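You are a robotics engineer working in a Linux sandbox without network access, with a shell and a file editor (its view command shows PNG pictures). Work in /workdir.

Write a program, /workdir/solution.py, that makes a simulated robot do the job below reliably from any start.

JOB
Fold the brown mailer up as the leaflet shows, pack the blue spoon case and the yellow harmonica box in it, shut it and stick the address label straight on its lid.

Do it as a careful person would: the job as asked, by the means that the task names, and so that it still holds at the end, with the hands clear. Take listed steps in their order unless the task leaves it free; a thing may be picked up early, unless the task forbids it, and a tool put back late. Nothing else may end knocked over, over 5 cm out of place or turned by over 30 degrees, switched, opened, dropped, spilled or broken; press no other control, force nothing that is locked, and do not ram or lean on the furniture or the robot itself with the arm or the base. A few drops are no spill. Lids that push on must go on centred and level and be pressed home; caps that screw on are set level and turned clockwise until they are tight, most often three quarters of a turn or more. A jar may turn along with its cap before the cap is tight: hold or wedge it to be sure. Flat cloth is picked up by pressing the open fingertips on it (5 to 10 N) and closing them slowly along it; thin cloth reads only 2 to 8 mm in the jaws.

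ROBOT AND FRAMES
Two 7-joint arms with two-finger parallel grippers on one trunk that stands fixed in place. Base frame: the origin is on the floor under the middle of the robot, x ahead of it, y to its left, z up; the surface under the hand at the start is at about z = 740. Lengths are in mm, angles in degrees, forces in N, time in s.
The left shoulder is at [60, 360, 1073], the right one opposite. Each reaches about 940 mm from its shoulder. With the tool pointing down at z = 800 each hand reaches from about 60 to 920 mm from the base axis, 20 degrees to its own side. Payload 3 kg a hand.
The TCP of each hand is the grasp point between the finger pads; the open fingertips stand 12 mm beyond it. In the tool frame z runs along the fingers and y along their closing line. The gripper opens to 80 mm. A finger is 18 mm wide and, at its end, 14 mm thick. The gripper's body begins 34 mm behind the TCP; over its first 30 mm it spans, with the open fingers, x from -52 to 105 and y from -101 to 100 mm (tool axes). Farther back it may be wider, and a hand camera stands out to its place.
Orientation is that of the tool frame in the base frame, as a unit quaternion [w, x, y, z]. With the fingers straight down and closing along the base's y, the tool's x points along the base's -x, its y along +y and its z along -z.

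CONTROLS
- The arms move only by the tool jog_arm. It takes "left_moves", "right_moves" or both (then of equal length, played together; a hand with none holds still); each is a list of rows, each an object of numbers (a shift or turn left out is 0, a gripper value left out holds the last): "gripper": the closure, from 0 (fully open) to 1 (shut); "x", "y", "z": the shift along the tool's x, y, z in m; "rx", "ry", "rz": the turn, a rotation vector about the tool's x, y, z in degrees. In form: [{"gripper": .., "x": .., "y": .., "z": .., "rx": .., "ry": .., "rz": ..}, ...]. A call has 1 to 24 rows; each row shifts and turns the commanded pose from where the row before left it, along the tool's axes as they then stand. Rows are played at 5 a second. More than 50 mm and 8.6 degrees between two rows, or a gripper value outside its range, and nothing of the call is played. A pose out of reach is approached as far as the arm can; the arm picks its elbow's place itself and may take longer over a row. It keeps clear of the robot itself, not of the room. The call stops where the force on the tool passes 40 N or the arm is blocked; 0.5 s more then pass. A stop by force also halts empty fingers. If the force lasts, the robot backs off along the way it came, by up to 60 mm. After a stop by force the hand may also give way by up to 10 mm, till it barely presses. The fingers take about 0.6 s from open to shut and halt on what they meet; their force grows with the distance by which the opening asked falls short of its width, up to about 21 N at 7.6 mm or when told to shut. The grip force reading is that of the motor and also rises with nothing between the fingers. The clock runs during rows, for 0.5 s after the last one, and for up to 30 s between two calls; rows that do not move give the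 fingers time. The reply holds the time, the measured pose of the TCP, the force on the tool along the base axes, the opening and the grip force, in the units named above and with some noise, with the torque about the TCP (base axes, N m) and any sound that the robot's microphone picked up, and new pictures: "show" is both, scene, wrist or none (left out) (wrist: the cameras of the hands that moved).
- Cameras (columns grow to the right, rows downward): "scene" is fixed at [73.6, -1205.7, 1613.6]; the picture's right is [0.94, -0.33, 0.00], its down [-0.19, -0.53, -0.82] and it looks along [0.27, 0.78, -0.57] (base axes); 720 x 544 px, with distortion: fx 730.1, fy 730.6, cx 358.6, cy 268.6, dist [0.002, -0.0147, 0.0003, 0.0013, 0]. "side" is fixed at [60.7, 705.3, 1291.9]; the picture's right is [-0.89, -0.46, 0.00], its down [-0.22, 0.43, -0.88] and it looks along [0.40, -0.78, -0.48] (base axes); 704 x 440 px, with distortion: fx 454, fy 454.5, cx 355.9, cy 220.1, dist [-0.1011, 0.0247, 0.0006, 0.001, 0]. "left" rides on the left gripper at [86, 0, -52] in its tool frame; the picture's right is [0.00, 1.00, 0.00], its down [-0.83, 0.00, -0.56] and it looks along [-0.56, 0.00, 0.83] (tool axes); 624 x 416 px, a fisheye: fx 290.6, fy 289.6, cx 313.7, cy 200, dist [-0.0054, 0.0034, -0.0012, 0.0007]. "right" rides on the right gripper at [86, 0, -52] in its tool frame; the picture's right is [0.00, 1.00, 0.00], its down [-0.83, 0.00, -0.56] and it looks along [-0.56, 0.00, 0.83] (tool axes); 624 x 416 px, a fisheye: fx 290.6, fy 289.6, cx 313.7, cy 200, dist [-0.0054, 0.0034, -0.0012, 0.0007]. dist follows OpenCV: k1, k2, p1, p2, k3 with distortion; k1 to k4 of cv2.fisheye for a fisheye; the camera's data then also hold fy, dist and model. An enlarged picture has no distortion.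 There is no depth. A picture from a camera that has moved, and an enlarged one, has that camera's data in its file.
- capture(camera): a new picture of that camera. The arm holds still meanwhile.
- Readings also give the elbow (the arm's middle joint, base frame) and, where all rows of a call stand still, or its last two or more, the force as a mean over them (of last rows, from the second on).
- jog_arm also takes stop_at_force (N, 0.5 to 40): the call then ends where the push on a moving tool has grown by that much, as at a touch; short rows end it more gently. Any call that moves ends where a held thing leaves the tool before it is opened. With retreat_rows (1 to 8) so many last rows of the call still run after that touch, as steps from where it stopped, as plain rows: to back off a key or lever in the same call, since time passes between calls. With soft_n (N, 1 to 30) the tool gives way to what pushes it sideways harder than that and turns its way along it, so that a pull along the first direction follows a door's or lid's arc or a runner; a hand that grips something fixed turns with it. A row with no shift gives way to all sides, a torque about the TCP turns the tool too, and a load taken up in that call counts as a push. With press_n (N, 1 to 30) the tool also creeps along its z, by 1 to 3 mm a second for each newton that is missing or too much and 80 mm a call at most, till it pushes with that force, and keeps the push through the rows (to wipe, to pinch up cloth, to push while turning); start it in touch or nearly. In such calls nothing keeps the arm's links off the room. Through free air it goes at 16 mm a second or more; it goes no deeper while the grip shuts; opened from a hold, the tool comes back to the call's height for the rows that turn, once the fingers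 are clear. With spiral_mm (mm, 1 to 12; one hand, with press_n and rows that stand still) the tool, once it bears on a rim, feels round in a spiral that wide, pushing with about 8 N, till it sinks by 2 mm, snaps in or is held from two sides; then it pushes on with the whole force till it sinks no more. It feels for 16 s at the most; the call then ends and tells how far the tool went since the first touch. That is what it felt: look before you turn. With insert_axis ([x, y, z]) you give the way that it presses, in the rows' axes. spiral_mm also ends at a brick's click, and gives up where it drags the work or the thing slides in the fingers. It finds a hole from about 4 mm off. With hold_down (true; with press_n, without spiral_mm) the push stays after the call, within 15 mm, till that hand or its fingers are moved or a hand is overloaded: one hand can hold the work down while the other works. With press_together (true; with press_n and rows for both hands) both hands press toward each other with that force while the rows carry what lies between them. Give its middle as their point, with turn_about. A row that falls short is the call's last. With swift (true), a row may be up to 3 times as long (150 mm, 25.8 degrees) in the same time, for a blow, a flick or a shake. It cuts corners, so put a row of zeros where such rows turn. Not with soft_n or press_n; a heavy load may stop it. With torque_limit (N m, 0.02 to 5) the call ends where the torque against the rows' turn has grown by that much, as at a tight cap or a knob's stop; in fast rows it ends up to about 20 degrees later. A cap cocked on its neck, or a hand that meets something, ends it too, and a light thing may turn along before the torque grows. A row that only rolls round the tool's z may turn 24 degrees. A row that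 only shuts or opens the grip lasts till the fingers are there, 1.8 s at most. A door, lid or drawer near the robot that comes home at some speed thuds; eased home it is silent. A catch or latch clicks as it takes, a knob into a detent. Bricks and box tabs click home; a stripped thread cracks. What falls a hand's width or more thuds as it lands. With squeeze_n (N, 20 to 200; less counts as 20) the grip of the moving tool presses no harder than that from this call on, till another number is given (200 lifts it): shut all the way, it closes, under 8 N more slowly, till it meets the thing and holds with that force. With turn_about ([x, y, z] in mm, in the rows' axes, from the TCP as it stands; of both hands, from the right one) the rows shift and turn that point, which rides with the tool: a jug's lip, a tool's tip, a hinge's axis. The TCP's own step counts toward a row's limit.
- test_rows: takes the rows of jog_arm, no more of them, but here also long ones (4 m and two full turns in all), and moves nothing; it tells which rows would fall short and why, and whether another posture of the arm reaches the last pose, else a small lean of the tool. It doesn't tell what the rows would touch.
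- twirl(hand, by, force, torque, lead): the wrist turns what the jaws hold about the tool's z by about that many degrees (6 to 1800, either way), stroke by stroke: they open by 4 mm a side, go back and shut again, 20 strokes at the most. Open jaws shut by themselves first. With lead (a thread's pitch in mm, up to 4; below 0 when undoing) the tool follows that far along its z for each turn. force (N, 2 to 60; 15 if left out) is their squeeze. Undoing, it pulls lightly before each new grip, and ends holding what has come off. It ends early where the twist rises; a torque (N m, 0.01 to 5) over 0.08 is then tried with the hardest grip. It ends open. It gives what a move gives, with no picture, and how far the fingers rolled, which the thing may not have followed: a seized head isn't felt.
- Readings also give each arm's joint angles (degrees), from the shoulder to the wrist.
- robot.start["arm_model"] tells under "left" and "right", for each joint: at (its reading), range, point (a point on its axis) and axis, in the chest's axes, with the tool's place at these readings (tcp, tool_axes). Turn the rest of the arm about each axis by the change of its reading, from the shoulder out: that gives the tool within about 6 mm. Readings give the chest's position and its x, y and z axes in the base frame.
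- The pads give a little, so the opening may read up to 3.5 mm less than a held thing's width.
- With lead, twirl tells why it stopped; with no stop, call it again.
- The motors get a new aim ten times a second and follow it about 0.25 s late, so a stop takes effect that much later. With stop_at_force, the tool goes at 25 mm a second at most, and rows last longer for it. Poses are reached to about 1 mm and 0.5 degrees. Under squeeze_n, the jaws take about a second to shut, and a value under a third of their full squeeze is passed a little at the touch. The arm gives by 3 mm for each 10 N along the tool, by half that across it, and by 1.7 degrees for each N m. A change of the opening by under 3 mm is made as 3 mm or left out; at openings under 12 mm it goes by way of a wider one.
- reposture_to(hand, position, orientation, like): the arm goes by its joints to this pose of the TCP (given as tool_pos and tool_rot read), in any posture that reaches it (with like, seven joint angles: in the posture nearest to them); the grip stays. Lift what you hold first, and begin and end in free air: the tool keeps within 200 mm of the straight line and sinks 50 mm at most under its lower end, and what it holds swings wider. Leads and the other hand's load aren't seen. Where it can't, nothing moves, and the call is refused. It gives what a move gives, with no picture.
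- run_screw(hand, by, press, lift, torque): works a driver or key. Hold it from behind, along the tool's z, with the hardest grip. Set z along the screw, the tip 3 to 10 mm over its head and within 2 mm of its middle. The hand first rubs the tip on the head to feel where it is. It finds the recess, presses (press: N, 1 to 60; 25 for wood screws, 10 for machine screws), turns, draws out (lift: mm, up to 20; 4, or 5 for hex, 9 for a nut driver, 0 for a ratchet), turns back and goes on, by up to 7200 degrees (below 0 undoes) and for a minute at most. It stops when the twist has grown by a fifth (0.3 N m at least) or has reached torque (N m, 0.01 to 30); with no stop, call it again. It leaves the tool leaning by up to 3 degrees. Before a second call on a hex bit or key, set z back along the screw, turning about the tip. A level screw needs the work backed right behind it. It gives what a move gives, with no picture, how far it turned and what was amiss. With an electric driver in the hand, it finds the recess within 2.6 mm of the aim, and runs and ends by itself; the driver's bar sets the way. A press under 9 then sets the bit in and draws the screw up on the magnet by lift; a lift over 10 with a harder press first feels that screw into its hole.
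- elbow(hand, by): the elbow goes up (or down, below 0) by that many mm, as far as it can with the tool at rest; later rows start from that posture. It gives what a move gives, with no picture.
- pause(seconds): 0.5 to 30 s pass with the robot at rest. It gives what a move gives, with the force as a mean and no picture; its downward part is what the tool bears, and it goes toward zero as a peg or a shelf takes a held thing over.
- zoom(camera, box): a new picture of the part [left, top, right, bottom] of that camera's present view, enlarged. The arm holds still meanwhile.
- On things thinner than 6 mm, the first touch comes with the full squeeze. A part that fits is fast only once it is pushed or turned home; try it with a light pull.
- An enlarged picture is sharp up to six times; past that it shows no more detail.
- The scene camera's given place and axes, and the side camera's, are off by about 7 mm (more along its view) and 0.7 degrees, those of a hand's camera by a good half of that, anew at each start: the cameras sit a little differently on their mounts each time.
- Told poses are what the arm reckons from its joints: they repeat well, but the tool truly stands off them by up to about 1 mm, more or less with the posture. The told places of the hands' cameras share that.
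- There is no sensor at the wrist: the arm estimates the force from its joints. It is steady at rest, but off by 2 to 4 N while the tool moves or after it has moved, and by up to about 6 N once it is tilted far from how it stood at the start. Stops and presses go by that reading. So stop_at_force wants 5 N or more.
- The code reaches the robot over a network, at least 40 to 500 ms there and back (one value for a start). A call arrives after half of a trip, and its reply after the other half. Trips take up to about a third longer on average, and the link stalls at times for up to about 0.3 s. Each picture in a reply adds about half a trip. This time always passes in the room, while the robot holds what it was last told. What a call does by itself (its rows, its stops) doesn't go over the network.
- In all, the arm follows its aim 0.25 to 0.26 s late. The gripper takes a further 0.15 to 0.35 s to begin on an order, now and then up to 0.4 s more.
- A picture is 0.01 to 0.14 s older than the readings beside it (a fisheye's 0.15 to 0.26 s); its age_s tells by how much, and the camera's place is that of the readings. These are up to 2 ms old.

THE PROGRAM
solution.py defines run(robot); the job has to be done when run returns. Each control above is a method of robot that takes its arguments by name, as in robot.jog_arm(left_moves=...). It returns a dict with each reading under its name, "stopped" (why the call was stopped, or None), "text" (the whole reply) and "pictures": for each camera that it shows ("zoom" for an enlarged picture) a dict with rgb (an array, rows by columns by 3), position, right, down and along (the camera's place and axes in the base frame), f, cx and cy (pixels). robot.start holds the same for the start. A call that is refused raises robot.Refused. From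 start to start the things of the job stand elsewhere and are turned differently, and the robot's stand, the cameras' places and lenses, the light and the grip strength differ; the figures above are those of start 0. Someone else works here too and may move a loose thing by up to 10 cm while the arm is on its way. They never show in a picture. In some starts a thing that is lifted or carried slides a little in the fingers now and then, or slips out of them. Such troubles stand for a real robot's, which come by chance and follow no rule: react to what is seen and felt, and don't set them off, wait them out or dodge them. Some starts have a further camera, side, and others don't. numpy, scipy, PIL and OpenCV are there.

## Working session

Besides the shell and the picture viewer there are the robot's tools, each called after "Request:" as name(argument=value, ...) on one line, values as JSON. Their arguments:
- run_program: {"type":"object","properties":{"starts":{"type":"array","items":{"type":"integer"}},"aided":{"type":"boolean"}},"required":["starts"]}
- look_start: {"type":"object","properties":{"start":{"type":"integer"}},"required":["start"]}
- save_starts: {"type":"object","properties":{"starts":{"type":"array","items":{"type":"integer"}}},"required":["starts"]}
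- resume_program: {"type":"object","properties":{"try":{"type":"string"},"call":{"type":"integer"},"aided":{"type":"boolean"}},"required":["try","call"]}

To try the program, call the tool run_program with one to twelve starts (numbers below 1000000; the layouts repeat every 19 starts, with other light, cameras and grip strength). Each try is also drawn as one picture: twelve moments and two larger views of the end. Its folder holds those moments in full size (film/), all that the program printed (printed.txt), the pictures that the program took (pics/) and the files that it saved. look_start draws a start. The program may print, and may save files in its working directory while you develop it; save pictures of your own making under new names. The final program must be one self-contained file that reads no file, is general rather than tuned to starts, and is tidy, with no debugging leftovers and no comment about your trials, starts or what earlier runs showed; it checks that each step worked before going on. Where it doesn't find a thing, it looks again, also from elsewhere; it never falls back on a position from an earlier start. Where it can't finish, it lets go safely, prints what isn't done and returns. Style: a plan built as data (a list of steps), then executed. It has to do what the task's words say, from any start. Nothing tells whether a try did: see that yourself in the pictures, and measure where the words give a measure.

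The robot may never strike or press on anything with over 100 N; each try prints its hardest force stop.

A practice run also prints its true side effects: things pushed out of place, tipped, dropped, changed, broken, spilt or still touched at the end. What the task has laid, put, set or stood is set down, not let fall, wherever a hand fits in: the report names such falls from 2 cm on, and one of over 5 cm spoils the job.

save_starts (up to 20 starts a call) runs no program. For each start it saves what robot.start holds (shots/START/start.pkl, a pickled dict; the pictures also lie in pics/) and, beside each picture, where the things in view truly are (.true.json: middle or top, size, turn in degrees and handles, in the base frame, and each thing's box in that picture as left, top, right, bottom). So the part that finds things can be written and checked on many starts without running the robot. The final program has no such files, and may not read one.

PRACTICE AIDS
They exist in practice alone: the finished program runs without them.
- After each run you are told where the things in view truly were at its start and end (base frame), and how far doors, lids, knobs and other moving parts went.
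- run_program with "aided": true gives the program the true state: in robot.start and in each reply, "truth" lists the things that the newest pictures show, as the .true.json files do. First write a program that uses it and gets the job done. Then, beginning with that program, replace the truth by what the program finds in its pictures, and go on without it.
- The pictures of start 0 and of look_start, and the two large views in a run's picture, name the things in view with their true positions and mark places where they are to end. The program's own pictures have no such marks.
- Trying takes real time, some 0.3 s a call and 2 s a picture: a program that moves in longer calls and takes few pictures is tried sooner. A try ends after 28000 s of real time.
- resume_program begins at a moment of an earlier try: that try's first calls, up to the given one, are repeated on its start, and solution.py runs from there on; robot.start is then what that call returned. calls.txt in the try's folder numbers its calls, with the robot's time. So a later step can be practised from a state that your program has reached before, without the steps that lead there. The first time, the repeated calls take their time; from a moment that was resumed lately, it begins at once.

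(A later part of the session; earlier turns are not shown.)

```bash
cd /workdir && cat v2/c_sight.py v2/d_job.py
```

```text
# ---------------------------------------------------------------- shapes

Panel = namedtuple("Panel", "outline parent point axis", defaults=(None, None, None))


class Shape:
    """Flat panels joined by creases. They stand out in `tint`: shares of red, green and blue, and a cap."""

    def __init__(self, name, tint, panels, thickness=0.0):
        self.name, self.tint, self.thickness = name, tint, thickness
        self.panels = {key: panel._replace(outline=self.dotted(panel.outline)) for key, panel in panels.items()}
        self.owner = np.concatenate([[key] * len(panel.outline) for key, panel in self.panels.items()])

    @staticmethod
    def dotted(corners):
        corners = np.array(corners, float)
        sides = zip(corners, np.roll(corners, -1, 0))
        return np.array([a + (b - a) * t for a, b in sides for t in span(0, 1, 5 / np.linalg.norm(b - a))[:-1]])

    def loops(self, frame, bends, eye):
        """Each panel's outline in the room, on the face that is turned toward the eye."""
        placed, loops = {None: (frame.R, frame.origin)}, []
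        for key, panel in self.panels.items():
            R, shift = placed[panel.parent]
            if bends.get(key):
                bend = turn(*np.multiply(panel.axis, bends[key]))
                R, shift = R @ bend, shift + R @ (panel.point - bend @ panel.point)
            placed[key] = R, shift
            loop = panel.outline @ R.T + shift
            loops.append(loop + R[:, 2] * math.copysign(self.thickness / 2, (eye - loop[0]) @ R[:, 2]))
        return loops


def oblong(u0, u1, v0, v1):
    return [(u0, v0), (u1, v0), (u1, v1), (u0, v1)]


def mailer_panels():
    def across(outline, parent, v):
        return Panel([(a, b, BOARD / 2) for a, b in outline], parent, (0, v, BOARD / 2), (np.sign(v), 0, 0))

    def along(side, outline, parent, u):
        return Panel([(side * a, b, BOARD / 2) for a, b in outline], parent, (side * u, 0, BOARD / 2), (0, -side, 0))

    notch = [(10 * cos(a), 10 * sin(a) - 123) for a in (180, 135, 90, 45, 0)]
    corner = [(88, 247.7), (88, 278), (85, 288.5), (77, 296.5), (66, 299.2)]
    ear = [(100, 66), (160, 66), (160, 104.3), (133, 120.5), (100, 121)]
    tab = [(169.1, 61), (226, 59), (226, 45), (229, 45), (229, 22), (226, 22)]
    wing = [(92, 240.2), (142, 222.2), (142, 182), (138, 169.5), (126.3, 150), (112, 133), (92, 126)]
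    panels = {
        "base": across(oblong(-103.3, 103.3, -64, 64), None, 0),
        "front": across([(-100, -123), *notch, (100, -123), (100, -64), (-100, -64)], "base", -64),
        "back": across(oblong(-100, 100, 64, 123), "base", 64),
        "lid": across(oblong(-92, 92, 123, 247.7), "back", 123),
        "tuck": across(corner + [(-a, b) for a, b in corner[::-1]], "lid", 247.7)}
    for side, name in NAME.items():
        panels.update({
            name + " front ear": along(side, [(a, -b) for a, b in ear], "front", 100),
            name + " back ear": along(side, ear, "back", 100),
            name + " wall": along(side, oblong(103.3, 162.3, -66, 66), "base", 103.3),
            name + " top": along(side, oblong(162.3, 169.1, -61, 61), name + " wall", 162.3),
            name + " inner": along(side, tab + [(a, -b) for a, b in tab[::-1]], name + " top", 169.1),
            name + " wing": along(side, wing, "lid", 92)})
    return panels


def block(name, tint, length, width, height=0.0):
    plan = oblong(-length / 2, length / 2, -width / 2, width / 2)
    faces = {"top": Panel([(u, v, height) for u, v in plan])}
    for k in range(4 if height else 0):
        a, b = plan[k - 1], plan[k]
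        faces[f"side {k}"] = Panel([(*a, 0), (*b, 0), (*b, height), (*a, height)])
    shape = Shape(name, tint, faces)
    shape.width, shape.height = width, height
    return shape


MAILER = Shape("the mailer", (1.0, -0.85, 0.0, 60), mailer_panels(), BOARD)
SPOON_CASE = block("the spoon case", (-1.0, 0.0, 1.0, 25), 120, 42, 22)
HARMONICA_BOX = block("the harmonica box", (0.0, 1.0, -0.7, 255), 110, 34, 24)
LABEL = block("the label", (0.0, 0.0, 1.0, 255), 66, 95)


# ---------------------------------------------------------------- sight

Fit = namedtuple("Fit", "frame bends support")


class View:
    """One picture of a hand's fisheye; `trims` holds each camera's offset from its told place."""

    def __init__(self, picture, side, trims):
        self.lens, self.side, self.trims = picture, side, trims
        self.rgb = cv2.GaussianBlur(np.asarray(picture["rgb"], np.float32), (0, 0), 0.6)
        self.axes = np.column_stack([picture[key] for key in ("right", "down", "along")])
        self.eye = np.array(picture["position"], float)

    def pixels(self, points):
        trim = self.trims[self.side]
        x, y, z = np.moveaxis(((points - self.eye) @ self.axes - trim[:3]) @ turn(*trim[3:]), -1, 0)
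        off = np.hypot(x, y) + 1e-9
        angle = np.minimum(np.arctan2(off, z), 1.6)
        scale = angle * np.polyval([*self.lens["dist"][::-1], 1], angle ** 2) / off
        return np.stack([self.lens["cx"] + self.lens["f"] * x * scale,
                         self.lens["cy"] + self.lens["fy"] * y * scale], -1)

    @staticmethod
    def sample(image, pixels):
        pixels = pixels.astype(np.float32)
        return cv2.remap(image, pixels[..., 0], pixels[..., 1], cv2.INTER_LINEAR, borderValue=(np.nan,) * 3)

    def tinted(self, shape):
        """The picture in the shape's tint, with print and creases smoothed away."""
        image = np.clip(self.rgb @ np.float32(shape.tint[:3]), 0, shape.tint[3])
        return cv2.morphologyEx(image, cv2.MORPH_CLOSE, np.ones((7, 7), np.uint8))

    def surfaces(self):
        """1 where the picture shows card, -1 where it shows the green table, else 0."""
        red, green, blue = np.moveaxis(cv2.GaussianBlur(self.rgb, (0, 0), 1.0) + 4, -1, 0)
        warmth = np.log(red / green)
        burnt = red > 0.92 * np.percentile(red, 99.8)
        table = (warmth < -0.045) & (blue < 1.05 * green) & ~burnt
        card = (burnt | (warmth > 0.1)) & (warmth < 0.5) & (blue < 0.95 * green)
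        return np.float32(card) - table

    def cover(self, loops):
        mask = np.zeros(self.rgb.shape[:2], np.uint8)
        for loop in loops:
            cv2.fillPoly(mask, [np.round(self.pixels(loop) * 8).astype(np.int32)], 1, shift=3)
        return mask.astype(np.float32)

    def edges(self, shape, frame, bends, reach):
        """For the shape's silhouette: its points' numbers, their normals, and the edge seen near each."""
        loops = shape.loops(frame, bends, self.eye)
        rings = [self.pixels(loop) for loop in loops]
        spots = np.concatenate(rings)
        normals = np.concatenate([np.roll(ring, 1, 0) - np.roll(ring, -1, 0) for ring in rings])[:, ::-1] * (1, -1)
        normals /= np.linalg.norm(normals, axis=1, keepdims=True) + 1e-9
        line = lambda steps: spots[:, None] + normals[:, None] * np.reshape(steps, (1, -1, 1))
        covered = self.sample(self.cover(loops), line([-5, -2.5, 2.5, 5])) @ np.array([0.25, 0.25, -0.25, -0.25])
        normals *= np.sign(np.nan_to_num(covered))[:, None]
        steps = np.arange(-reach - 2, reach + 2.1, 0.5)
        profile = self.sample(self.tinted(shape), line(steps))
        drop = np.nan_to_num(profile[:, :-6] - profile[:, 6:])
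        peak = np.clip(drop.argmax(1), 1, drop.shape[1] - 2)
        before, top, after = (drop[np.arange(len(drop)), peak + k] for k in (-1, 0, 1))
        found = steps[peak + 3] + 0.25 * (after - before) / np.maximum(2 * top - before - after, 1e-3)
        found[(top < 7) | (top < np.maximum(before, after))] = np.nan
        chosen = np.flatnonzero(np.abs(covered) > 0.45)
        return chosen, normals[chosen], (spots + normals * found[:, None])[chosen]


def fit(views, shape, frame, bends=None, loose=None, trim=False, reaches=(12, 8, 5, 3, 3)):
    """Lay the shape's silhouette on the pictures by its place, its turn and what is named in `loose`
    (bends, or "z" for its height, each with its spread); with `trim`, also by the cameras' offsets."""
    bends, loose = bends or {}, loose or {}
    spread = np.array([30, 30, 10, 1, *loose.values(), *([3, 3, 3, 0.4, 0.4, 0.4] * 2 if trim else [])], float)

    def posed(x):
        change = dict(zip(loose, x[4:]))
        if trim:
            views[0].trims.update({LEFT: x[-12:-6], RIGHT: x[-6:]})
        return (frame.at(x[0], x[1], change.get("z", 0), x[2]),
                {key: bends.get(key, 0) + change.get(key, 0) for key in shape.panels})

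    def misses(x):
        place = posed(x)
        return np.concatenate([((seen - view.pixels(np.concatenate(shape.loops(*place, view.eye))[chosen]))
                                * normals).sum(1) - x[3] for view, (chosen, normals, seen) in zip(views, edges)])

    x = np.zeros(len(spread))
    for reach in reaches:
        edges = [view.edges(shape, *posed(x), reach) for view in views]
        soft = reach / 4
        x = least_squares(lambda x: np.r_[soft * np.arctan(np.nan_to_num(misses(x)) / soft), x / spread],
                          x, x_scale=spread, max_nfev=8).x
    hits = np.abs(np.nan_to_num(misses(x), nan=9)) < 1.5
    owners = np.concatenate([shape.owner[chosen] for chosen, _, _ in edges])
    support = {key: hits[owners == key].mean() for key in shape.panels if (owners == key).sum() >= 5}
    return Fit(*posed(x), {**support, "all": hits.sum() / max(len(hits), 30)})


def nearby(view, shape, frame, bends):
    """The place within 12 cm of the frame at which the shape's silhouette stands out most."""
    chosen, normals, _ = view.edges(shape, frame, bends, 2)
    points = frame.local(np.concatenate(shape.loops(frame, bends, view.eye))[chosen])
    image, astride = view.tinted(shape), normals[:, None] * [[-5], [5]]

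    def contrast(place):
        return np.nansum(view.sample(image, view.pixels(place.world(points))[:, None] + astride) @ np.float32([1, -1]))

    shifts = span(-120, 120, 6)
    return max((frame.at(u, v, 0, yaw) for u, v, yaw in itertools.product(shifts, shifts, span(-18, 18, 6))),
               key=contrast)


CELL = 4.0
GRID = np.stack(np.meshgrid(np.arange(140, 1000, CELL), np.arange(-760, 640, CELL)), -1)
REACH = (GRID[..., 0] > 250) & (GRID[..., 0] < 800)


def plan_view(view, image, z):
    """The image as it falls on the level plane z above the table, over GRID."""
    return view.sample(image, view.pixels(np.dstack([GRID, np.full(GRID.shape[:2], TABLE + z)])))


def stencil(outlines, radius):
    """The outlines (x, y about the middle) drawn in cells."""
    half = math.ceil(radius / CELL)
    mask = np.zeros((2 * half + 1,) * 2, np.uint8)
    for outline in outlines:
        cv2.fillPoly(mask, [np.round((outline[:, :2] / CELL + half) * 8).astype(np.int32)], 1, shift=3)
    return mask


def candidates(views, shape, z, period, allowed=True):
    """For each view, the place on the plane z where the shape's outline stands out most; best first."""
    flat = shape.loops(Frame(0, 0, 0), {}, UP * 2000)
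    radius = np.linalg.norm(np.concatenate(flat)[:, :2], axis=1).max() + 5 * CELL
    top = np.concatenate(flat)[:, 2].max() - TABLE
    kernels = {}
    for yaw in np.arange(0, period, 6.0):
        inside = stencil([loop @ turn(z=yaw).T for loop in flat], radius)
        rim = inside - cv2.erode(inside, np.ones((9, 9), np.uint8))
        ring = cv2.dilate(inside, np.ones((7, 7), np.uint8)) - inside
        kernels[yaw] = np.float32(rim / rim.sum() - ring / ring.sum())
    found = []
    for view in views:
        image = plan_view(view, view.tinted(shape), z + top)
        seen = np.isfinite(image)
        image[~seen] = np.nanmedian(image)
        scores = {yaw: cv2.filter2D(image, -1, kernel) * (seen & allowed) for yaw, kernel in kernels.items()}
        yaw = max(scores, key=lambda yaw: scores[yaw].max())
        found.append((scores[yaw].max(), Frame(*GRID.reshape(-1, 2)[scores[yaw].argmax()], yaw, z), view))
    return [(frame, view) for _, frame, view in sorted(found, key=lambda entry: -entry[0])]


# ---------------------------------------------------------------- what the robot knows

def watching(frame, side, height=230):
    """From here the hand's camera overlooks the frame."""
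    x, y, _ = frame.world((0, 20, 0))
    return Frame(max(x, 440), y, SQUARE).tool(side, (140, 0, height), 0, width=80)


class Job(Arms):
    """The arms, with what has been seen and what each hand holds."""

    def __init__(self, robot):
        super().__init__(robot)
        self.trims = {side: np.zeros(6) for side in NAME}
        self.holds = dict.fromkeys(NAME)
        self.box = None         # the mailer's frame
        self.bends = {}         # its creases
        self.clear = None       # bare table, over GRID
        self.seen = {}          # where the other things were last seen
        self.views = []

    def photograph(self, *sides):
        self.wait(0.5)
        self.views = [View(self.call("capture", camera=NAME[side])["pictures"][NAME[side]], side, self.trims)
                      for side in sides]
        return self.views

    def look(self, *sides, loose=None):
        """Find the mailer anew with these hands, and measure the bends named in `loose`."""
        sides = sides or [side for side in NAME if not self.holds[side]]
        for height in (230, 330):
            self.rise({side: watching(self.box, side, height) for side in sides})
            views = self.photograph(*sides)
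            found = fit(views, MAILER, self.box, self.bends, loose)
            if found.support["all"] < 0.5:
                start = nearby(views[0], MAILER, self.box, self.bends)
                found = max(found, fit(views, MAILER, start, self.bends, loose), key=lambda f: f.support["all"])
            #@ self.fitted(found)
            if found.support["all"] > 0.3:
                self.box, self.bends = found.frame, found.bends
                return
        raise Trouble("the mailer is not to be seen as it should lie")

    def shows(self, bends, instead):
        """Whether the last pictures show the mailer with these bends rather than with the others."""
        votes = area = 0
        for view in self.views:
            a, b = (view.cover(MAILER.loops(self.box, {**self.bends, **case}, view.eye)) for case in (bends, instead))
            votes += ((a - b) * view.surfaces()).sum()
            area += np.abs(a - b).sum()
        #@ print(f'      shows {list(bends)[0]} {votes / (area + 1):.2f} of {area:.0f}')
        return votes > 0.1 * area

    def site(self, patches, x, y):
        """The square place nearest to x, y where the patches (u0, u1, v0, v1) fall on bare table."""
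        kernel = stencil([np.array(oblong(*patch)) @ turn(z=SQUARE)[:2, :2].T for patch in patches], 400)
        blocked = cv2.filter2D(np.float32(~self.clear), -1, np.float32(kernel))
        cost = 1.5 * blocked + np.linalg.norm(GRID - (x, y), axis=-1)
        #@ print('      site', GRID.reshape(-1, 2)[cost.argmin()], 'blocked', round(blocked.flat[cost.argmin()]))
        return Frame(*GRID.reshape(-1, 2)[cost.argmin()], SQUARE)


def detect(views, shape, z, period, allowed=True):
    """The frame of a thing that lies flat on the plane z, or None."""
    for start, view in candidates(views, shape, z, period, allowed):
        found = fit([view], shape, start, reaches=(8, 5, 3, 3))
        if found.support["all"] > 0.55:
            return found.frame
    return None


def survey(job):
    """Find the blank, trim the hand cameras on it, and map the bare table and the other things."""
    views = []
    for x, y in ((480, -40), (420, -140), (560, 40)):
        over = Frame(x, y, SQUARE)
        job.travel({side: over.tool(side, (200, 0, 370), -90, (0, 15), 80) for side in NAME}, 250)
        views += job.photograph(*NAME)
        job.box = detect(job.views, MAILER, 0, 360)
        if job.box:
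            break
    require(job.box, "the flat mailer was not found")
    x, y, _ = job.box.world((0, 40, 0))
    over = Frame(np.clip(x, 440, 560), np.clip(y, -140, 40), SQUARE)
    for camera, height in ((65, 250), (0, 290)):
        job.travel({side: over.tool(side, (170, 0, height), camera, width=80) for side in NAME}, 250)
        views += job.photograph(*NAME)
    found = fit(views, MAILER, job.box, trim=True)
    #@ job.fitted(found); print('      trims', job.trims[LEFT], job.trims[RIGHT])
    require(found.support["all"] > 0.7, "the views of the blank disagree")
    job.box, job.bends = found.frame, found.bends

    bare = sum(np.float32(plan_view(view, view.surfaces(), 0) < -0.5) for view in views) > 0
    blank = np.zeros(bare.shape, np.uint8)
    for loop in MAILER.loops(job.box, {}, UP * 2000):
        cv2.fillPoly(blank, [np.round((loop[:, :2] - GRID[0, 0]) / CELL).astype(np.int32)], 1)
    clear = cv2.morphologyEx(blank | bare, cv2.MORPH_CLOSE, np.ones((5, 5), np.uint8))
    job.clear = cv2.morphologyEx(clear, cv2.MORPH_OPEN, np.ones((7, 7), np.uint8)) > 0
    for shape, z in ((SPOON_CASE, TRAY), (HARMONICA_BOX, TRAY), (LABEL, FEEDER)):
        job.seen[shape.name] = detect(views, shape, z, 180, ~job.clear & REACH)
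        #@ job.spotted(shape, job.seen[shape.name])
    #@ job.save_map()
```

```bash
cd /workdir && cat v2/e_fold.py v2/h_plan.py v2/z_dev.py mk.py ed.py
```

```text
# ---------------------------------------------------------------- folding

FLAT_ROOM = [(-240, 240, -75, 75), (-170, 170, -130, 250), (-100, 100, 0, 310), (-30, 30, -150, 0)]
BACK_ROOM = [(-240, 240, -75, 75), (-170, 170, 0, 250), (-100, 100, 0, 310), (60, 240, 200, 340)]
SIDE_ROOM = [(-240, 240, -75, 75), (-200, 200, 0, 175)]
BOX_ROOM = [(-200, 200, -80, 200), (-120, 120, 0, 240)]


def drag(job, goal):
    """Slide the blank under a fingertip of each hand."""
    box = job.box
    middle = box.at(0, 50, 0, SQUARE - box.yaw - wrap(goal.yaw - box.yaw) / 2)
    poses = {side: middle.tool(side, (122, 0, BOARD), 0, (14, 0), 0, (9, 0, TIP)) for side in NAME}
    job.travel({side: pose._replace(p=pose.p + 15 * UP) for side, pose in poses.items()}, 120)
    job.press(poses, 5)
    way = [box.toward(goal, part) for part in span(0, 1.08, 0.18)]
    job.move({side: [box.carry(job.aim[side], place) for place in way] for side in NAME}, step=8)
    job.move({side: [job.shifted(side, 6 * UP)] for side in NAME}, step=1.5)
    job.box = goal


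def lay_square(job):
    site = job.site(FLAT_ROOM, 425, -40)
    for _ in range(6):
        job.look()
        if job.box.near(site, 12, 3):
            return
        drag(job, job.box.toward(site, min(1, 48 / (abs(wrap(site.yaw - job.box.yaw)) + 1e-6))))
    require(job.box.near(site, 30, 8), "the blank does not follow the fingertips")


def raise_front(job):
    """The right hand holds the floor down; the left one lifts the wall's edge by friction and folds it over."""
    box = job.box

    def hold(up):
        return box.tool(RIGHT, (0, 30, BOARD + up), -90, (0, 42), 60, (-9, 0, TIP))

    def push(v, z, lean=0):
        return box.tool(LEFT, (0, v, z), -90, (0, -lean), 0, (-9, 0, TIP))

    def tips():
        return box.local(job.pose(LEFT).p) + (0, 9, -TIP)

    job.travel({RIGHT: hold(20), LEFT: push(-131, 20)}, 120)
    job.move({RIGHT: [hold(4)], LEFT: [push(-131, 4)]}, step=10)
    job.move({RIGHT: [hold(-4.5)], LEFT: [push(-131, -3)]}, step=0.7)
    #@ job.log('down', 0)
    table = z = tips()[2]
    job.go(LEFT, push(-131, z), step=0.7)
    while tips()[2] < table + 0.25 and z < table + 2:
        z += 0.3
        job.go(LEFT, push(-131, z))
    idle = job.force(LEFT)
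    for v in span(-128.5, -111, 2.5):
        job.go(LEFT, push(v, z), step=0.8)
        if (job.force(LEFT) - idle) @ box.R[:, 1] < -8.5:
            break
    #@ job.log('load', 0)
    crease = min(tips()[1] + 59, -59)
    job.go(LEFT, *(push(*arc((crease, z), crease - v, a, -1)) for a in (1.5, 3, 6, 10, 15, 20, 25, 30, 35, 40, 44)))
    #@ job.log('lift')
    job.go(LEFT, *(push(*arc((crease, z), crease - v, a, -1)) for a in (38, 32, 26)),
           push(*arc((crease, z), 62, 20, -1)), push(crease - 68, 18))

    def fold(a):
        return push(*arc((crease - 5, BOARD), np.interp(a, [40, 70], [50, 44]), a, -1), np.interp(a, [70, 130], [20, 30]))

    job.go(LEFT, push(crease - 68, 10, 20), push(crease - 56, 9, 20), *map(fold, span(12, 164, 6)))
    job.wait(3)
    #@ job.log('over')
    job.go(LEFT, *map(fold, span(156, 70, 8)))
    job.go(RIGHT, hold(8), step=3)
    job.move({LEFT: [box.tool(LEFT, (60, -100, 120), -90, (5, -15))], RIGHT: [box.tool(RIGHT, (70, 40, 100), -90, (5, 25))]})
    job.bends.update({"front": 88, "left front ear": -23, "right front ear": -23})
    job.look(loose={"front": 8, "left front ear": 15, "right front ear": 15})
    require(job.shows({"front": 88}, {"front": 45}), "the front wall does not stand")


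def front_grip(box, side, width=0, up=0):
    return box.tool(side, (76, -64, 47 + up), 0, (10, 0), width, TCP)


def take_front(job, side):
    if job.holds[side] == "front":
        return
    job.travel({side: front_grip(job.box, side, 40, 40)}, 120)
    job.go(side, front_grip(job.box, side, 40), step=15)
    job.grip(side, 0)
    job.wait(0.5)
    job.holds[side] = "front"
    #@ job.log('pinch', 0)
    require(1.5 < job.pose(side).width < 6, "the front wall is not in the jaws")


def release(job, side):
    """Let go of the wall or the ear, and stand by at the side."""
    if job.holds[side]:
        job.grip(side, 34)
        job.go(side, job.shifted(side, -42 * job.aim[side].R[:, 2]))
        job.go(side, *job.swing(side, job.aim[side], job.box.tool(side, (190, -30, 130), 0, (10, 0))))
        job.holds[side] = None


def carry(job, side, goal):
    """Slide the mailer by its front wall."""
    take_front(job, side)
    if not job.box.near(goal, 10, 2):
        held, box = job.aim[side], job.box
        way = [box.toward(goal, part).at(0, 0, 1.5) for part in span(0, 1, 0.25)] + [goal]
        job.go(side, *(box.carry(held, place) for place in way), step=15)
        job.box = goal
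    job.raise_elbow(side)


def raise_back(job):
    """The left hand rolls the blank so that the right one gets under the lid, and on behind the back wall."""
    carry(job, LEFT, job.site(BACK_ROOM, 425, -40))
    job.look()
    box, held = job.box, job.aim[LEFT]

    def holder(roll, wall=90):
        return box.carry(held, box.tipped((-160, 0, 0), v=-roll).tipped((0, -64, BOARD / 2), u=90 - wall))

    def finger(u, v, z, lean, camera=0):
        return box.tool(RIGHT, (u, v, z), camera, (lean * cos(camera), lean * sin(camera)), 0)

    def under(a, inward=0.0):
        v, z = arc((64, BOARD / 2), 203, a)
        return finger(79 - 20 * inward, v + 18 * sin(a) - 16 * inward, z - 27 - 20 * inward, 38 + 7 * inward, 90 * inward)

    def wedge(a):
        return box.tool(RIGHT, (-30, *arc((65, BOARD / 2), 53, a)), 90, (0, np.interp(a, [90, 140], [45, 28])), 0, (-9, 0, TIP))

    job.travel({RIGHT: finger(115, 270, 100, 25)}, 140)
    job.move({RIGHT: [finger(115, 270, 60, 25), finger(112, 270, 14, 25)], LEFT: [holder(7), holder(15)]}, step=15)
    #@ job.log('roll')
    job.go(RIGHT, finger(84, 270, 16, 28), finger(79, 270, 30, 38), step=6)
    job.move({RIGHT: [under(a) for a in span(16.5, 21, 0.9)], LEFT: [holder(a, 112 - 1.5 * a) for a in span(12.5, 0, 2.5)]})
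    job.go(RIGHT, *map(under, span(21, 68, 1.5)))
    #@ job.log('68')
    job.go(RIGHT, *(under(68, part) for part in span(0, 1, 0.1)))
    job.go(RIGHT, finger(-10, 108, 70, 45, 90), wedge(62), step=12)
    #@ job.log('wedge')
    job.move({RIGHT: [wedge(a) for a in span(62, 112, 5)], LEFT: [holder(0, a) for a in span(112, 80, 3.2)]})
    job.go(RIGHT, *map(wedge, span(112, 144, 4)))
    job.wait(3)
    #@ job.log('over')
    job.move({RIGHT: [wedge(a) for a in span(140, 68, 8)], LEFT: [holder(0, a) for a in span(80, 89, 1)]})
    job.go(RIGHT, finger(-10, 130, 35, 45, 90), finger(190, 130, 45, 45, 90))
    job.go(RIGHT, *job.swing(RIGHT, job.aim[RIGHT], finger(230, 20, 100, 20)))
    job.bends.update({"front": 89, "back": 68, "lid": -14})
    job.look(loose=HANGING_LID)
    require(job.shows({"back": 68, "lid": -14}, {"back": 15, "lid": 15}), "the back wall does not stand")


HANGING_LID = {"back": 8, "lid": 12, "tuck": 6}

# Fingertip paths round the ears: u, v, z, the camera's azimuth, and the lean along u and v.
BACK_EAR = [(190, 108, 70, -10, 25, 8), (190, 108, 22, -10, 25, 8), (148, 108, 22, -10, 25, 8),
            (149, 83, 26, -10, 25, 8), (147, 66, 31, -20, 22, 5), (139, 52, 35, -30, 18, 3),
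            (126, 41, 37, -40, 15, 0), (110, 35, 37, -48, 12, 0), (94, 35, 37, -58, 8, 0),
            (79, 41, 36, -70, 5, 0), (68, 54, 34, -80, 5, 0), (68, 58, 33, -80, 5, 0)]
FRONT_EAR = [(*point, 0, 10, 0) for point in [
    (137, -116, 80), (137, -116, 35), (148, -76, 35), (146, -53, 35), (136, -37, 35), (120, -26, 35),
    (106, -22, 35), (96, -20, 35), (84, -21, 35), (71, -27, 35), (68, -31, 35)]]


def fold_ears(job, side):
    """Bend both ears of one side far inward, so that they spring back to square."""
    release(job, side)
    carry(job, -side, job.site(SIDE_ROOM + [(side * 190, side * 325, 55, 125)], 520, 0))
    job.look(loose=HANGING_LID)
    ears = [NAME[side] + " back ear", NAME[side] + " front ear"]
    for way in (BACK_EAR, FRONT_EAR):
        poses = [job.box.tool(side, (u, v, z), camera, lean, 0) for u, v, z, camera, *lean in way]
        job.travel({side: poses[0]}, 110)
        job.go(side, *poses[1:-4], step=12)
        job.go(side, *poses[-4:], step=8)
        job.wait(3)
        #@ job.log('ear')
        job.go(side, *poses[:-7:-1], poses[-6]._replace(p=poses[-6].p + job.box.R @ (side * 20, 0, 60)))
    job.bends.update({**dict.fromkeys(ears, 92), "back": 60, "lid": -19})
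    job.look(loose=HANGING_LID)
    for ear in ears:
        require(job.shows({ear: 92}, {ear: 0}), f"the {ear} is not turned in")


def take_ear(job, side):
    """Pinch a back ear and set the back wall upright by it."""
    def grip(width, wall=60, up=0):
        return job.box.tipped((0, 64, BOARD / 2), u=wall - 90).tool(side, (100, 28, 43 + up), -90, (0, -8), width, TCP)

    job.travel({side: grip(36)._replace(p=job.box.world((side * 100, 30, 110)))}, 110)
    job.go(side, grip(36, up=25), grip(36), step=12)
    job.grip(side, 0)
    job.holds[side] = "ear"
    job.go(side, *(grip(0, a) for a in span(60, 97, 4)))
    #@ job.log('righted')
    require(1.5 < job.pose(side).width < 6, "the back ear is not in the jaws")
    job.bends.update({"back": 95, "lid": -15})


def fold_side(job, side):
    """The other hand rolls the mailer so that this one gets under the side; it raises the wall, folds
    the inner wall down between its fingers, and presses the tabs into their slots."""
    box, held = job.box, job.aim[-side]

    def holder(roll):
        return box.carry(held, box.tipped((-side * 103, 0, 0), v=-side * roll))

    def finger(u, z, camera, lean, width=0):
        return box.tool(side, (u, -24, z), camera, (lean, 0), width, (0, width / 2, TIP))

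    def jaws(*way):
        return [finger(u, z, -90, lean, width) for u, z, lean, width in way]

    def astride(z, width):
        return box.tool(side, (100, -24, z), -90, width=width)

    job.travel({side: finger(255, 110, 0, 25)}, 120)
    job.move({side: [finger(255, 100, 0, 25), finger(250, 90, 0, 25)], -side: [holder(12), holder(24)]}, step=12)
    #@ job.log('rolled')
    job.go(side, finger(212, 90, 0, 25), finger(205, 108, 0, 25), step=8)
    job.move({side: [finger(u, z, 0, 25) for u, z in ((197, 115), (186, 111), (177, 96), (162, 86))],
              -side: [holder(a) for a in (18, 12, 6, 0)]}, step=4)
    job.go(side, finger(147, 98, -30, 25), finger(120, 108, -60, 30),
           *jaws((87, 104, 35, 0), (83, 100, 36, 25), (80, 96, 36, 60)), step=5)
    #@ job.log('open')
    job.go(side, *jaws((73, 85, 35, 60), (62, 65, 32, 58)), step=4)
    job.go(side, *jaws((63, 54, 26, 54), (66, 43, 22, 48), (66, 30, 14, 44), (73, 22, 5, 35)), step=3)
    #@ job.log('240')
    job.go(side, *jaws((84, 18, 0, 23), (90, 17.5, 0, 16)), step=2)
    job.go(side, *jaws((97.5, 17, 0, 4)))
    job.go(side, *jaws((97.5, 11, 0, 4)), step=1)
    #@ job.log('11')
    job.go(side, astride(17, 16))
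    job.go(side, astride(10, 16), step=1.5)
    #@ job.log('seated', 0)
    job.go(side, astride(20, 26))
    job.go(side, astride(90, 26))
    names = [NAME[side] + part for part in (" wall", " top", " inner")]
    job.bends.update(dict.fromkeys(names, 90))
    job.look(loose={"back": 4, "lid": 10, "tuck": 6})
    require(job.shows(dict.fromkeys(names, 90), dict(zip(names, (60, 50, 50)))), f"the {NAME[side]} side has not latched")


def fold_first_side(job):
    take_ear(job, LEFT)
    release(job, RIGHT)
    job.look(loose={"back": 6, "lid": 12, "tuck": 6})
    fold_side(job, RIGHT)


def fold_second_side(job):
    take_front(job, RIGHT)
    release(job, LEFT)
    job.bends["back"] = 90
    job.look(loose={"lid": 10, "tuck": 6})
    fold_side(job, LEFT)


# ---------------------------------------------------------------- the plan

Step = namedtuple("Step", "name action arguments tries")

PLAN = [
    Step("survey the table", survey, (), 2),
    Step("lay the blank square", lay_square, (), 3),
    Step("raise the front wall", raise_front, (), 1),
    Step("raise the back wall", raise_back, (), 1),
    Step("turn in the right ears", fold_ears, (RIGHT,), 1),
    Step("turn in the left ears", fold_ears, (LEFT,), 1),
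    Step("fold the right side", fold_first_side, (), 1),
    Step("fold the left side", fold_second_side, (), 1),
]


def let_go(job):
    pass


def run(robot):
    job = Job(robot)
    for number, step in enumerate(PLAN):
        #@ if job.begin(number, step): continue
        for attempt in range(step.tries):
            try:
                step.action(job, *step.arguments)
                break
            except Trouble as trouble:
                print(f"{step.name}: {trouble}")
                #@ job.failed()
                let_go(job)
        else:
            print("Not done:", "; ".join(rest.name for rest in PLAN[number:]))
            return
    #@ job.begin(len(PLAN), None)
    print("The mailer is folded, packed, shut and labelled.")


import json, pickle, base64, traceback
from PIL import Image
np.set_printoptions(precision=1, suppress=True, linewidth=170)
TRUE = {'the spoon case': 'blue spoon case', 'the harmonica box': 'yellow harmonica box', 'the label': 'address label'}
def ab(k):
    k = k.replace('brown mailer ', '').replace('outer wall', 'wall').replace('wall top', 'top').replace('inner wall', 'inner').replace('lid wing', 'wing').replace('tuck flap', 'tuck').replace('front wall', 'front').replace('back wall', 'back').split()
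    return ''.join(w[0] for w in k[:-1]) + k[-1][:4]
class Job(Job):
    KEEP = 'aim trims holds box bends clear seen truth prev n'.split()
    def __init__(s, robot):
        super().__init__(robot); s.truth = {}; s.prev = {}; s.n = 0; s.first = 0; s.note(robot.start); s.k = 0; s.fresh = set()
        if RESUME:
            st = pickle.loads(base64.b64decode(RESUME)); s.first = st.pop('step')
            def frame(a):
                if a is None: return None
                f = Frame(0, 0, 0); f.origin, f.R = a; return f
            st['aim'] = {k: Pose(*a) for k, a in st['aim'].items()}; st['box'] = frame(st['box']); st['seen'] = {k: frame(a) for k, a in st['seen'].items()}
            st['clear'] = np.unpackbits(st['clear'])[:GRID[..., 0].size].reshape(GRID.shape[:2]) > 0
            s.__dict__.update(st)
    def begin(s, number, step):
        if number < s.first or number > LAST + 1: return True
        if number > 0:
            st = {k: getattr(s, k) for k in s.KEEP}; raw = lambda f: f and (f.origin, f.R)
            st.update(step=number, aim={k: tuple(a) for k, a in s.aim.items()}, box=raw(s.box), seen={k: raw(f) for k, f in s.seen.items()}, clear=np.packbits(s.clear))
            pickle.dump(st, open(f'state{number}.pkl', 'wb'))
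        if number > LAST or not step: return True
        print(f'== {number} {step.name} (call {s.n}, {s.state["time"]:.0f} s)')
    def note(s, r):
        t = r.get('truth')
        if t:
            if isinstance(t, dict): t = t.get('things', t)
            for x in t: s.truth[x['name']] = dict(x, n=s.n)
    def call(s, control, **a):
        r = super().call(control, **a); s.n += 1; s.note(r)
        extra = [l for l in r['text'].split('\n') if l.strip() and not l.startswith(('truth', 'time:', 'left_', 'right_', 'chest ', 'left joints', 'right joints', 'stops so far'))]
        if extra and control not in ('capture', 'zoom', 'elbow'): print(f'  TEXT[{s.n}]', ' | '.join(extra)[:160])
        with open('trace.jsonl', 'a') as f:
            f.write(json.dumps([s.n, control, [t.name + ':' + str(t.lineno) for t in traceback.extract_stack()[-5:-1]]] + [[s.state.get(h + k) for k in ('_tool_pos', '_tool_rot', '_contact_force', '_width', '_joint angles')] for h in NAME.values()], default=lambda x: x.tolist()) + '\n')
        return r
    def changes(s):
        now = {ab(k): v['now'] for k, v in s.truth.items() if 'now' in v}
        d = {k: v for k, v in now.items() if abs(v - s.prev.get(k, 0)) > 2.5}; s.prev.update(d)
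        o = ' '.join(f'{k}={v:.0f}' for k, v in d.items()); m = s.truth.get('brown mailer')
        if m and s.box and m['n'] > s.n - 3: o = 'box(%.0f %.0f %.0f|%.0f|%s) ' % (*s.box.local(np.array(m['centre'], float)), wrap(m['yaw'] - s.box.yaw), m.get('tilt')) + o
        return o
    def log(s, tag, pic=1):
        if pic and LOGS:
            for c in ('scene', 'side')[:LOGS]:
                try: s.robot.start['pictures'][c] if not RESUME else 0; s.call('capture', camera=c)
                except (Trouble, KeyError): pass
        F = s.box
        print(f'[{s.n}] {tag:7s}', *[NAME[h][0].upper() + '(%.0f %.0f %.0f)F(%.0f %.0f %.0f)w%.0f q%.0f,%.0f,%.0f' % (*F.local(s.pose(h).p), *F.R.T @ s.force(h), s.pose(h).width, *s.joints(h)[[2, 4, 5]]) for h in NAME], s.changes())
    def fitted(s, r):
        keep, s.box = s.box, r.frame
        print(f'[{s.n}] look    sup {r.support["all"]:.2f} moved(%.0f %.0f|%.1f)' % (*keep.local(r.frame.origin)[:2], wrap(r.frame.yaw - keep.yaw)), *[f'{ab(k)}~{v:.0f}' for k, v in r.bends.items() if abs(v - s.bends.get(k, 0)) > .5], '|', s.changes()); s.box = keep
        s.overlay(MAILER, r)
    def overlay(s, shape, r):
        for view in s.views:
            im = np.ascontiguousarray(view.lens['rgb']).copy()
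            for l in shape.loops(r.frame, r.bends, view.eye): cv2.polylines(im, [np.round(view.pixels(l) * 8).astype(np.int32)], True, (255, 0, 255), 1, cv2.LINE_AA, 3)
            Image.fromarray(im).save(f'fit{s.n:03d}{NAME[view.side][0]}.jpg', quality=88)
        pickle.dump(dict(views=[(v.lens, v.side) for v in s.views], trims=s.trims, frame=(r.frame.origin, r.frame.R), bends=r.bends, truth=s.truth, shape=shape.name), open(f'fit{s.n:03d}.pkl', 'wb'))
    def spotted(s, shape, F):
        t = s.truth.get(TRUE[shape.name])
        print(f'[{s.n}] {shape.name}', 'NOT FOUND' if not F else t and 'off (%.1f %.1f %.1f|%.1f) tilt %s' % (*F.local(np.array(t['centre'], float)), wrap(t['yaw'] - F.yaw, 180), t['tilt']) or F.origin)
        if F: s.overlay(shape, Fit(F, {}, {}))
    def save_map(s): Image.fromarray(np.uint8(s.clear.T[::-1, ::-1]) * 255).save('map.png')
    def failed(s):
        print('   at', [t.name + ':' + str(t.lineno) for t in traceback.extract_tb(__import__('sys').exc_info()[2])][1:4])
        if s.box: s.log('FAILED')
#!/usr/bin/env python3
"""mk.py [final] [-l LAST] [-g LOGS] [-r RUNDIR STEP]"""
import sys,glob,re,pickle,base64
a=sys.argv[1:]; opt=lambda k,d,n=1:(a[a.index(k)+n] if k in a else d)
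src=''.join(open(f).read() for f in sorted(glob.glob('/workdir/v2/[a-y]_*.py')))
if 'final' in a: src=re.sub(r'(?m)^ *#@ .*\n','',src)
else:
    R=None
    if '-r' in a:
        d=glob.glob('/workdir/runs/'+opt('-r',0))[0]; b=open(f'{d}/state{opt("-r",0,2)}.pkl','rb').read(); R=base64.b64encode(b); print('resume',d.split('/')[-1],pickle.loads(b)['n'])
    src=src.replace('#@ ','')+f'\n\nLAST={opt("-l",99)}; LOGS={opt("-g",1)}; RESUME={R!r}\n'+open('/workdir/v2/z_dev.py').read()
compile(src,'s','exec'); open('/workdir/solution.py','w').write(src)
import glob
def rep(old,new,count=1):
    hits=[f for f in glob.glob('/workdir/v2/*.py') if old in open(f).read()]
    assert len(hits)==1,(len(hits),old[:70])
    s=open(hits[0]).read(); assert count==0 or s.count(old)==count,(s.count(old),old[:70]); open(hits[0],'w').write(s.replace(old,new))
def cut(start,end,new):
    hits=[f for f in glob.glob('/workdir/v2/*.py') if start in open(f).read()]
    assert len(hits)==1,(len(hits),start[:70])
    s=open(hits[0]).read(); a=s.index(start); b=s.index(end,a+1) if end else len(s); open(hits[0],'w').write(s[:a]+new+s[b:])
```

```bash
cd /workdir && cat src/s4.py src/s5.py
```

```text
TOP = 60.4
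def lid(F, e):
    return F.tipped((0, 64, TOP), u=e)

def tuck_grip(F, s, e, up, width=0, dz=0):
    return lid(F, e).tipped((0, 188.7, TOP), u=up - e - 90).tool((52, 188.7, TOP + 36 + dz), 0, (8, 0), width, (0, 0, 0), s)

def lid_back(g, F, s):
    h = HAND[s]
    g.travel({h: tuck_grip(F, s, 76, 78, 70, 42)}, 1020); g.call('elbow', hand=h, by=200)
    g.move({h: [tuck_grip(F, s, 76, 78, 70)]}, step=15); g.move({h: [tuck_grip(F, s, 76, 78)]}); g.log('tuck', F, q=True)
    way = lambda a, b: [tuck_grip(F, s, e, ramp(e, [0, 76], [92, 78])) for e in span(a, b, 6)]
    g.move({h: way(76, 20)}); g.log('20', F)
    g.move({h: way(20, -22)}); g.call('pause', seconds=2); g.log('-22', F, q=True)
    g.move({h: way(-22, 5)}); g.log('5', F)

def wing(g, F, s):
    h = HAND[s]; L = lid(F, 5)
    P = lambda u, n, lean: L.tool((u, 64 + 78, TOP + n), 0, (lean, 0), 0, (-9, 0, TIP), s)
    g.travel({h: P(160, 30, 35)}, 870); g.call('elbow', hand=h, by=200)
    g.move({h: [P(155, -22, 35), P(128, -22, 35)]}, step=12); g.log('below', F, q=True)
    g.move({h: [P(127, 0, 35), P(122, 26, 35)]}, step=6); g.log('45', F)
    A = lambda a: P(*arc((92, 0), 39, a, 1), ramp(a, [45, 110, 160], [35, 25, 5]))
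    g.move({h: [A(a) for a in span(45, 120, 10)]}); g.log('120', F)
    g.move({h: [A(a) for a in span(120, 160, 8)]}); g.call('pause', seconds=3); g.log('160', F, q=True)
    g.view(f'w{s}', F.world((s * 60, 140, 80)), 180)
    g.move({h: [A(a) for a in span(150, 70, 10)] + [P(160, 80, 25)]}); g.log('free', F)

def tuck_swap(g, F, s):
    h, o = HAND[s], HAND[-s]
    g.move({o: [tuck_grip(F, -s, e, 92) for e in span(5, 25, 5)]})
    g.move({o: [tuck_grip(F, -s, 25, 92, 50)]}); g.move({o: [tuck_grip(F, -s, 25, 92, 50, 50), F.tool((200, 140, 170), 0, (20, 0), 0, side=-s)]}); g.log('loose', F)
    g.travel({h: tuck_grip(F, s, 25, 92, 60, 50)}, 950)
    g.move({h: [tuck_grip(F, s, 25, 92, 60)]}, step=15); g.move({h: [tuck_grip(F, s, 25, 92)]})
    g.move({h: [tuck_grip(F, s, e, 90) for e in span(25, 5, 5)]}); g.log('tuck', F, q=True)
def side_hold(F, s, dz=0):
    return F.tool((104.7, -10, 61.8 + dz), 0, (35, 0), 60, (-3, 0, TIP), s)

def hold_side(g, F, s, n=9):
    h = HAND[s]
    g.travel({h: side_hold(F, s, 30)}, 860); g.call('elbow', hand=h, by=200)
    g.move({h: [side_hold(F, s, 5)]}, step=8); f0 = g.force(h)[2]; dz = -2
    g.move({h: [side_hold(F, s, dz)]}, step=1.5); g.log('touch', F, 0)
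    dz += (g.force(h)[2] - f0 - n) / 3.3
    g.move({h: [side_hold(F, s, dz)]}, step=1); g.log('held', F, q=True)

def drop_tuck(g, F, s, e0=5):
    h = HAND[s]
    g.move({h: [tuck_grip(F, s, e, 92) for e in span(e0, 25, 5)]})
    g.move({h: [tuck_grip(F, s, 25, 92, 50)]}); g.move({h: [tuck_grip(F, s, 25, 92, 50, 50), F.tool((200, 140, 170), 0, (20, 0), 0, side=s)]}); g.log('loose', F)

def take_tuck(g, F, s):
    h = HAND[s]
    g.travel({h: tuck_grip(F, s, 25, 92, 60, 50)}, 950)
    g.move({h: [tuck_grip(F, s, 25, 92, 60)]}, step=15); g.move({h: [tuck_grip(F, s, 25, 92)]})
    g.move({h: [tuck_grip(F, s, e, 90) for e in span(25, 5, 5)]}); g.log('tuck', F, q=True)

def show(g, F, name):
    t = g.truth[name]; print('   ', name, F.local(np.array(t['centre'], float)), round(wrap(t['yaw'] - F.yaw, 180)), t['tilt'])

def pack(g, F, name, v):
    t = g.truth[name]; L, W, H = t['size']; h = 'left'
    T = Frame(*t['centre'][:2], 120 + wrap(t['yaw'] - 120, 180)); top = 5 + H
    P = lambda z, w: T.tool((0, 0, z), 0, (0, 0), w)
    g.travel({h: P(top + 20, W + 22)}, 900); g.move({h: [P(top - 12, W + 22)]}, step=12); g.move({h: [P(top - 12, 0)]}); g.log('got', F, 0, q=True)
    Q = lambda z, w, v=v: F.tool((0, v, z), 180, (0, 0), w)
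    g.move({h: [P(top + 10, 0)]}, step=10); g.travel({h: Q(85, 0)}, 850); g.log('over', F, q=True)
    g.move({h: [Q(40, 0)]}, step=10); g.move({h: [Q(17.5, 0)]}, step=5); g.log('down', F); g.view(name[:4], F.world((0, 30, 50)), 200)
    g.move({h: [Q(17.5, W + 5)]}); g.move({h: [Q(34, W + 5)]}, step=8); g.move({h: [Q(100, W + 5)]}, step=15); g.log('put', F); show(g, F, name)

def shove(g, F, a, b):
    h = 'left'; Q = lambda v, z: F.tool((0, v - 14, z), 180, (0, 0), 0)
    g.move({h: [Q(a - 4, 90), Q(a - 4, 70)]}); g.move({h: [Q(a - 4, 19)]}, step=10); g.move({h: [Q(b, 19)]}, step=4); g.log('shoved', F, q=True)
    g.move({h: [Q(b - 6, 19), Q(b - 6, 100)]}, step=15); g.log('up', F)
```

```bash
cd /workdir && cat src/s6.py src/s7.py; ls runs | tail -12
```

```text
def top_hold(F, s, dz=0):
    return F.tool((101, -44, 61.8 + dz), 0, (38, 0), 0, (9, 0, TIP), s)

def hold_top(g, F, s, n=9):
    h = HAND[s]
    g.travel({h: top_hold(F, s, 30)}, 830)
    g.move({h: [top_hold(F, s, 5)]}, step=8); f0 = g.force(h)[2]; dz = -2
    g.move({h: [top_hold(F, s, dz)]}, step=1.5); g.log('touch', F, 0)
    dz += (g.force(h)[2] - f0 - n) / 3.3
    g.move({h: [top_hold(F, s, dz)]}, step=1); g.log('held', F, q=True)

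def lid_up(g, F, s):
    h = HAND[s]
    way = lambda a, b: [tuck_grip(F, s, e, ramp(e, [25, 100], [92, 150])) for e in span(a, b, 5)]
    g.move({h: way(25, 70)}); g.log('70', F, q=True)
    g.move({h: way(70, 100)}); g.call('pause', seconds=2); g.log('100', F, q=True)
    g.move({h: way(100, 70)}); g.log('70', F)
    g.move({h: [tuck_grip(F, s, 70, 127, 60)]}); g.move({h: [tuck_grip(F, s, 70, 127, 60, 50)]}); g.log('free', F)

def straddle(F, s, v, z, w=80, lean=0):
    return F.tool((10, v, z), 0, (5, lean), w, (0, -w / 2, TIP), s)

def on_lid(lam, r):
    return 64 - r * sin(lam) + 1.4 * cos(lam), TOP + r * cos(lam) + 1.4 * sin(lam)



def shut(g, F, s):
    h, o = HAND[s], HAND[-s]
    S = lambda lam, a, phi, w: straddle(F, s, *on_lid(lam, 124.7 - a), w, 90 - lam - phi)
    B = lambda v, z, u=10: F.tool((u, v, z), 90, (0, 38), 60, (-9, 0, TIP), -s)
    if not RESUME:
        g.travel({h: straddle(F, s, 160, 205, 80, 40)}, 975)
        g.move({h: [straddle(F, s, 135, 165, 80, 40)]}, step=12); g.log('behind', F, q=True)
        g.move({h: [S(-20, 15, 70, 80), S(0, 15, 50, 80)]}, step=6); g.log('0', F, 'scene')
        g.move({h: [S(15, 22, 38, 80), S(30, 30, 25, 80), S(44, 47, 14, 80)]}, step=6); g.log('44', F, 'scene')
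        g.move({h: [S(44, 47, 14 + 22 * f, 80 - 34 * f) for f in span(0, 1, .1)]}); g.log('folded', F, 'scene')
    g.move({o: [top_hold(F, -s, 6), F.tool((160, -44, 90), 0, (38, 0), 0, side=-s)]}, step=10); g.log('alone', F)
    g.move({o: [F.tool((170, 130, 90), 0, (30, 0), 0, side=-s)], h: [S(54, 47, 36, 46)]})
    g.move({o: g.swing(o, B(130, 60, 60)) + [B(110, 45)]}); g.move({o: [B(66, 42)]}, step=5); g.log('stop', F, q=True)
    g.move({h: [S(a, 47, 36, 43) for a in span(54, 64, 2)]}); g.log('64', F, q=True)
    g.move({h: [S(a, 47, 36, 43) for a in span(64, 75, 2)]}); g.log('75', F); g.view('l70', F.world((0, -20, 80)), 160)
    g.move({h: [S(75 + 5 * f, 47, 36 - 30 * f, 46 + 14 * f) for f in span(0, 1, .1)]}); g.log('80', F)
    g.move({h: [straddle(F, s, -10, 80, 40), straddle(F, s, -36, 82, 0)]}, step=10); g.log('sprung', F)
    g.move({h: [straddle(F, s, -36, 59.5, 0)]}, step=1.5); g.log('pressed', F); g.call('pause', seconds=3)
    g.move({h: [straddle(F, s, -36, 130, 0)], o: [B(110, 80)]}, step=10); g.log('free', F); g.call('pause', seconds=10); g.log('later', F)
    g.view('shut', F.world((0, -20, 60)), 160)
LID = 61.0
def snap(g, A, name, P=(0, -10, 75), hand=None):
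    g.look(); g.view(name, A.world(P), 110)
    if hand: save(g.call('capture', camera=hand)['pictures'][hand], name + '_h')
    t = g.truth['address label']; print('   label', A.local(np.array(t['centre'])), {k: v for k, v in t.items() if k not in ('name', 'centre', 'box', 'size')})
def label_grip(A, s, u, z, w, lean=48):
    return A.tool((u, -37, z), -90, (lean, 0), w, (0, w / 2, TIP), s)
def take_label(g, A, s):
    h = HAND[s]; P = lambda *a: label_grip(A, s, *a)
    g.travel({h: P(60, 120, 30)}, 930); g.log('near', A, 0, q=True)
    g.move({h: [P(45, 84, 30), P(17, 78, 30)]}, step=8); g.log('at', A, 0, q=True)
    g.move({h: [P(17, 78 + (30 - w) * .2, w) for w in (24, 18, 12, 6, 0)]}); g.log('pinch', A, 0)
    g.move({h: [P(10, 110, 0), P(5, 135, 0)]}, step=3); g.move({h: [P(5, 170, 0)]}); g.log('up', A, 0); snap(g, A, 'up', (0, 0, 140))

def stick(g, A, s):
    h, o = HAND[s], HAND[-s]; P = lambda u, z: label_grip(A, s, u, LID + z, 0, 32)
    Q = lambda v, z: A.tool((6, v, LID + z), 90, (0, 35), 16, (9, 0, TIP), -s)
    g.move({o: [A.tool((-140, 60, LID + 80), 0, (20, 0), 40, side=s)._replace(p=g.aim[o].p + A.R @ (-s * 50, 60, 20), R=g.aim[o].R)]})
    g.move({h: [P(-7, 58)]}); g.move({o: g.swing(o, Q(120, 70))}); g.log('over', A, 0, q=True); snap(g, A, 'a', hand=o)
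    g.move({h: [P(-7, 44), P(3, 36), P(9, 24)]}, step=2); g.log('laid', A, 0); snap(g, A, 'b', hand=o)
    g.move({o: [Q(38, 35)]}, step=15); g.move({o: [Q(38, 4)]}, step=5); g.move({o: [Q(38, -2.5)]}, step=1.5); g.log('pressed', A, 0, q=True); snap(g, A, 'c', hand=o)
    g.move({h: [P(9, 24)._replace(width=8)]}); g.log('open', A, 0); snap(g, A, 'd', hand=o)
    g.move({h: [P(45, 24)._replace(width=8)]}, step=2); g.log('away', A, 0); snap(g, A, 'e', hand=o)
    g.move({h: [P(140, 80)._replace(width=8)], o: [Q(38, 8), Q(70, 60)]}, step=15); g.log('clear', A, 0); snap(g, A, 'f', hand=o)

def stick2(g, A, s):
    h, o = HAND[s], HAND[-s]; P = lambda u, z, dv=0, w=0: label_grip(Frame(*A.world((0, dv, 0))[:2], A.yaw), s, u, LID + z, 0, 32)._replace(width=w)
    Q = lambda v, z: A.tool((4, v, LID + z), 90, (0, 35), 26, (9, 0, TIP), -s)
    g.move({o: [Q(36, 35)]}, step=15); g.move({o: [Q(36, 4)]}, step=5); g.move({o: [Q(36, -4)]}, step=1.5); g.log('pressed', A, 0); snap(g, A, 'c')
    g.move({h: [P(9, 24, 0, 8)]}); g.log('open', A, 0); snap(g, A, 'd')
    g.move({h: [P(16, 22, -28, 8)]}, step=2); g.log('away', A, 0); snap(g, A, 'e')
    g.move({h: [P(30, 40, -35, 8), P(160, 90, -35, 8)], o: [Q(36, 8), Q(36, 40)]}, step=15); g.log('clear', A, 0); snap(g, A, 'f')
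    T = lambda u, v, z: A.tool((u, v, LID + z - 1.5 + v * .026), 0, (0, 0), 0, side=-s)
    g.travel({o: T(0, 0, 10)}, 850); g.move({o: [T(0, 0, -3)]}, step=1.5); g.log('mid', A, 0)
    for v in (33, 0, -33):
        way = []
        for u in (-24, -8, 8, 24): way += [T(u, v, 4), T(u, v, 4), T(u, v, 0), T(u, v, -3), T(u, v, -3), T(u, v, -3), T(u, v, 4), T(u, v, 4)]
        g.move({o: [T(*A.local(g.aim[o].p)[:2] * (-s, 1), 4)] + way[:-2]}); g.log('row', A, 0)
    g.move({o: [T(24, -33, 10), T(60, 0, 100)]}); snap(g, A, 'g', hand=o)
069_start10
070_start19
070_start20
070_start23
070_start27
070_start30
070_start31
071_start19
071_start29
072_start19
072_start23
072_start29
```

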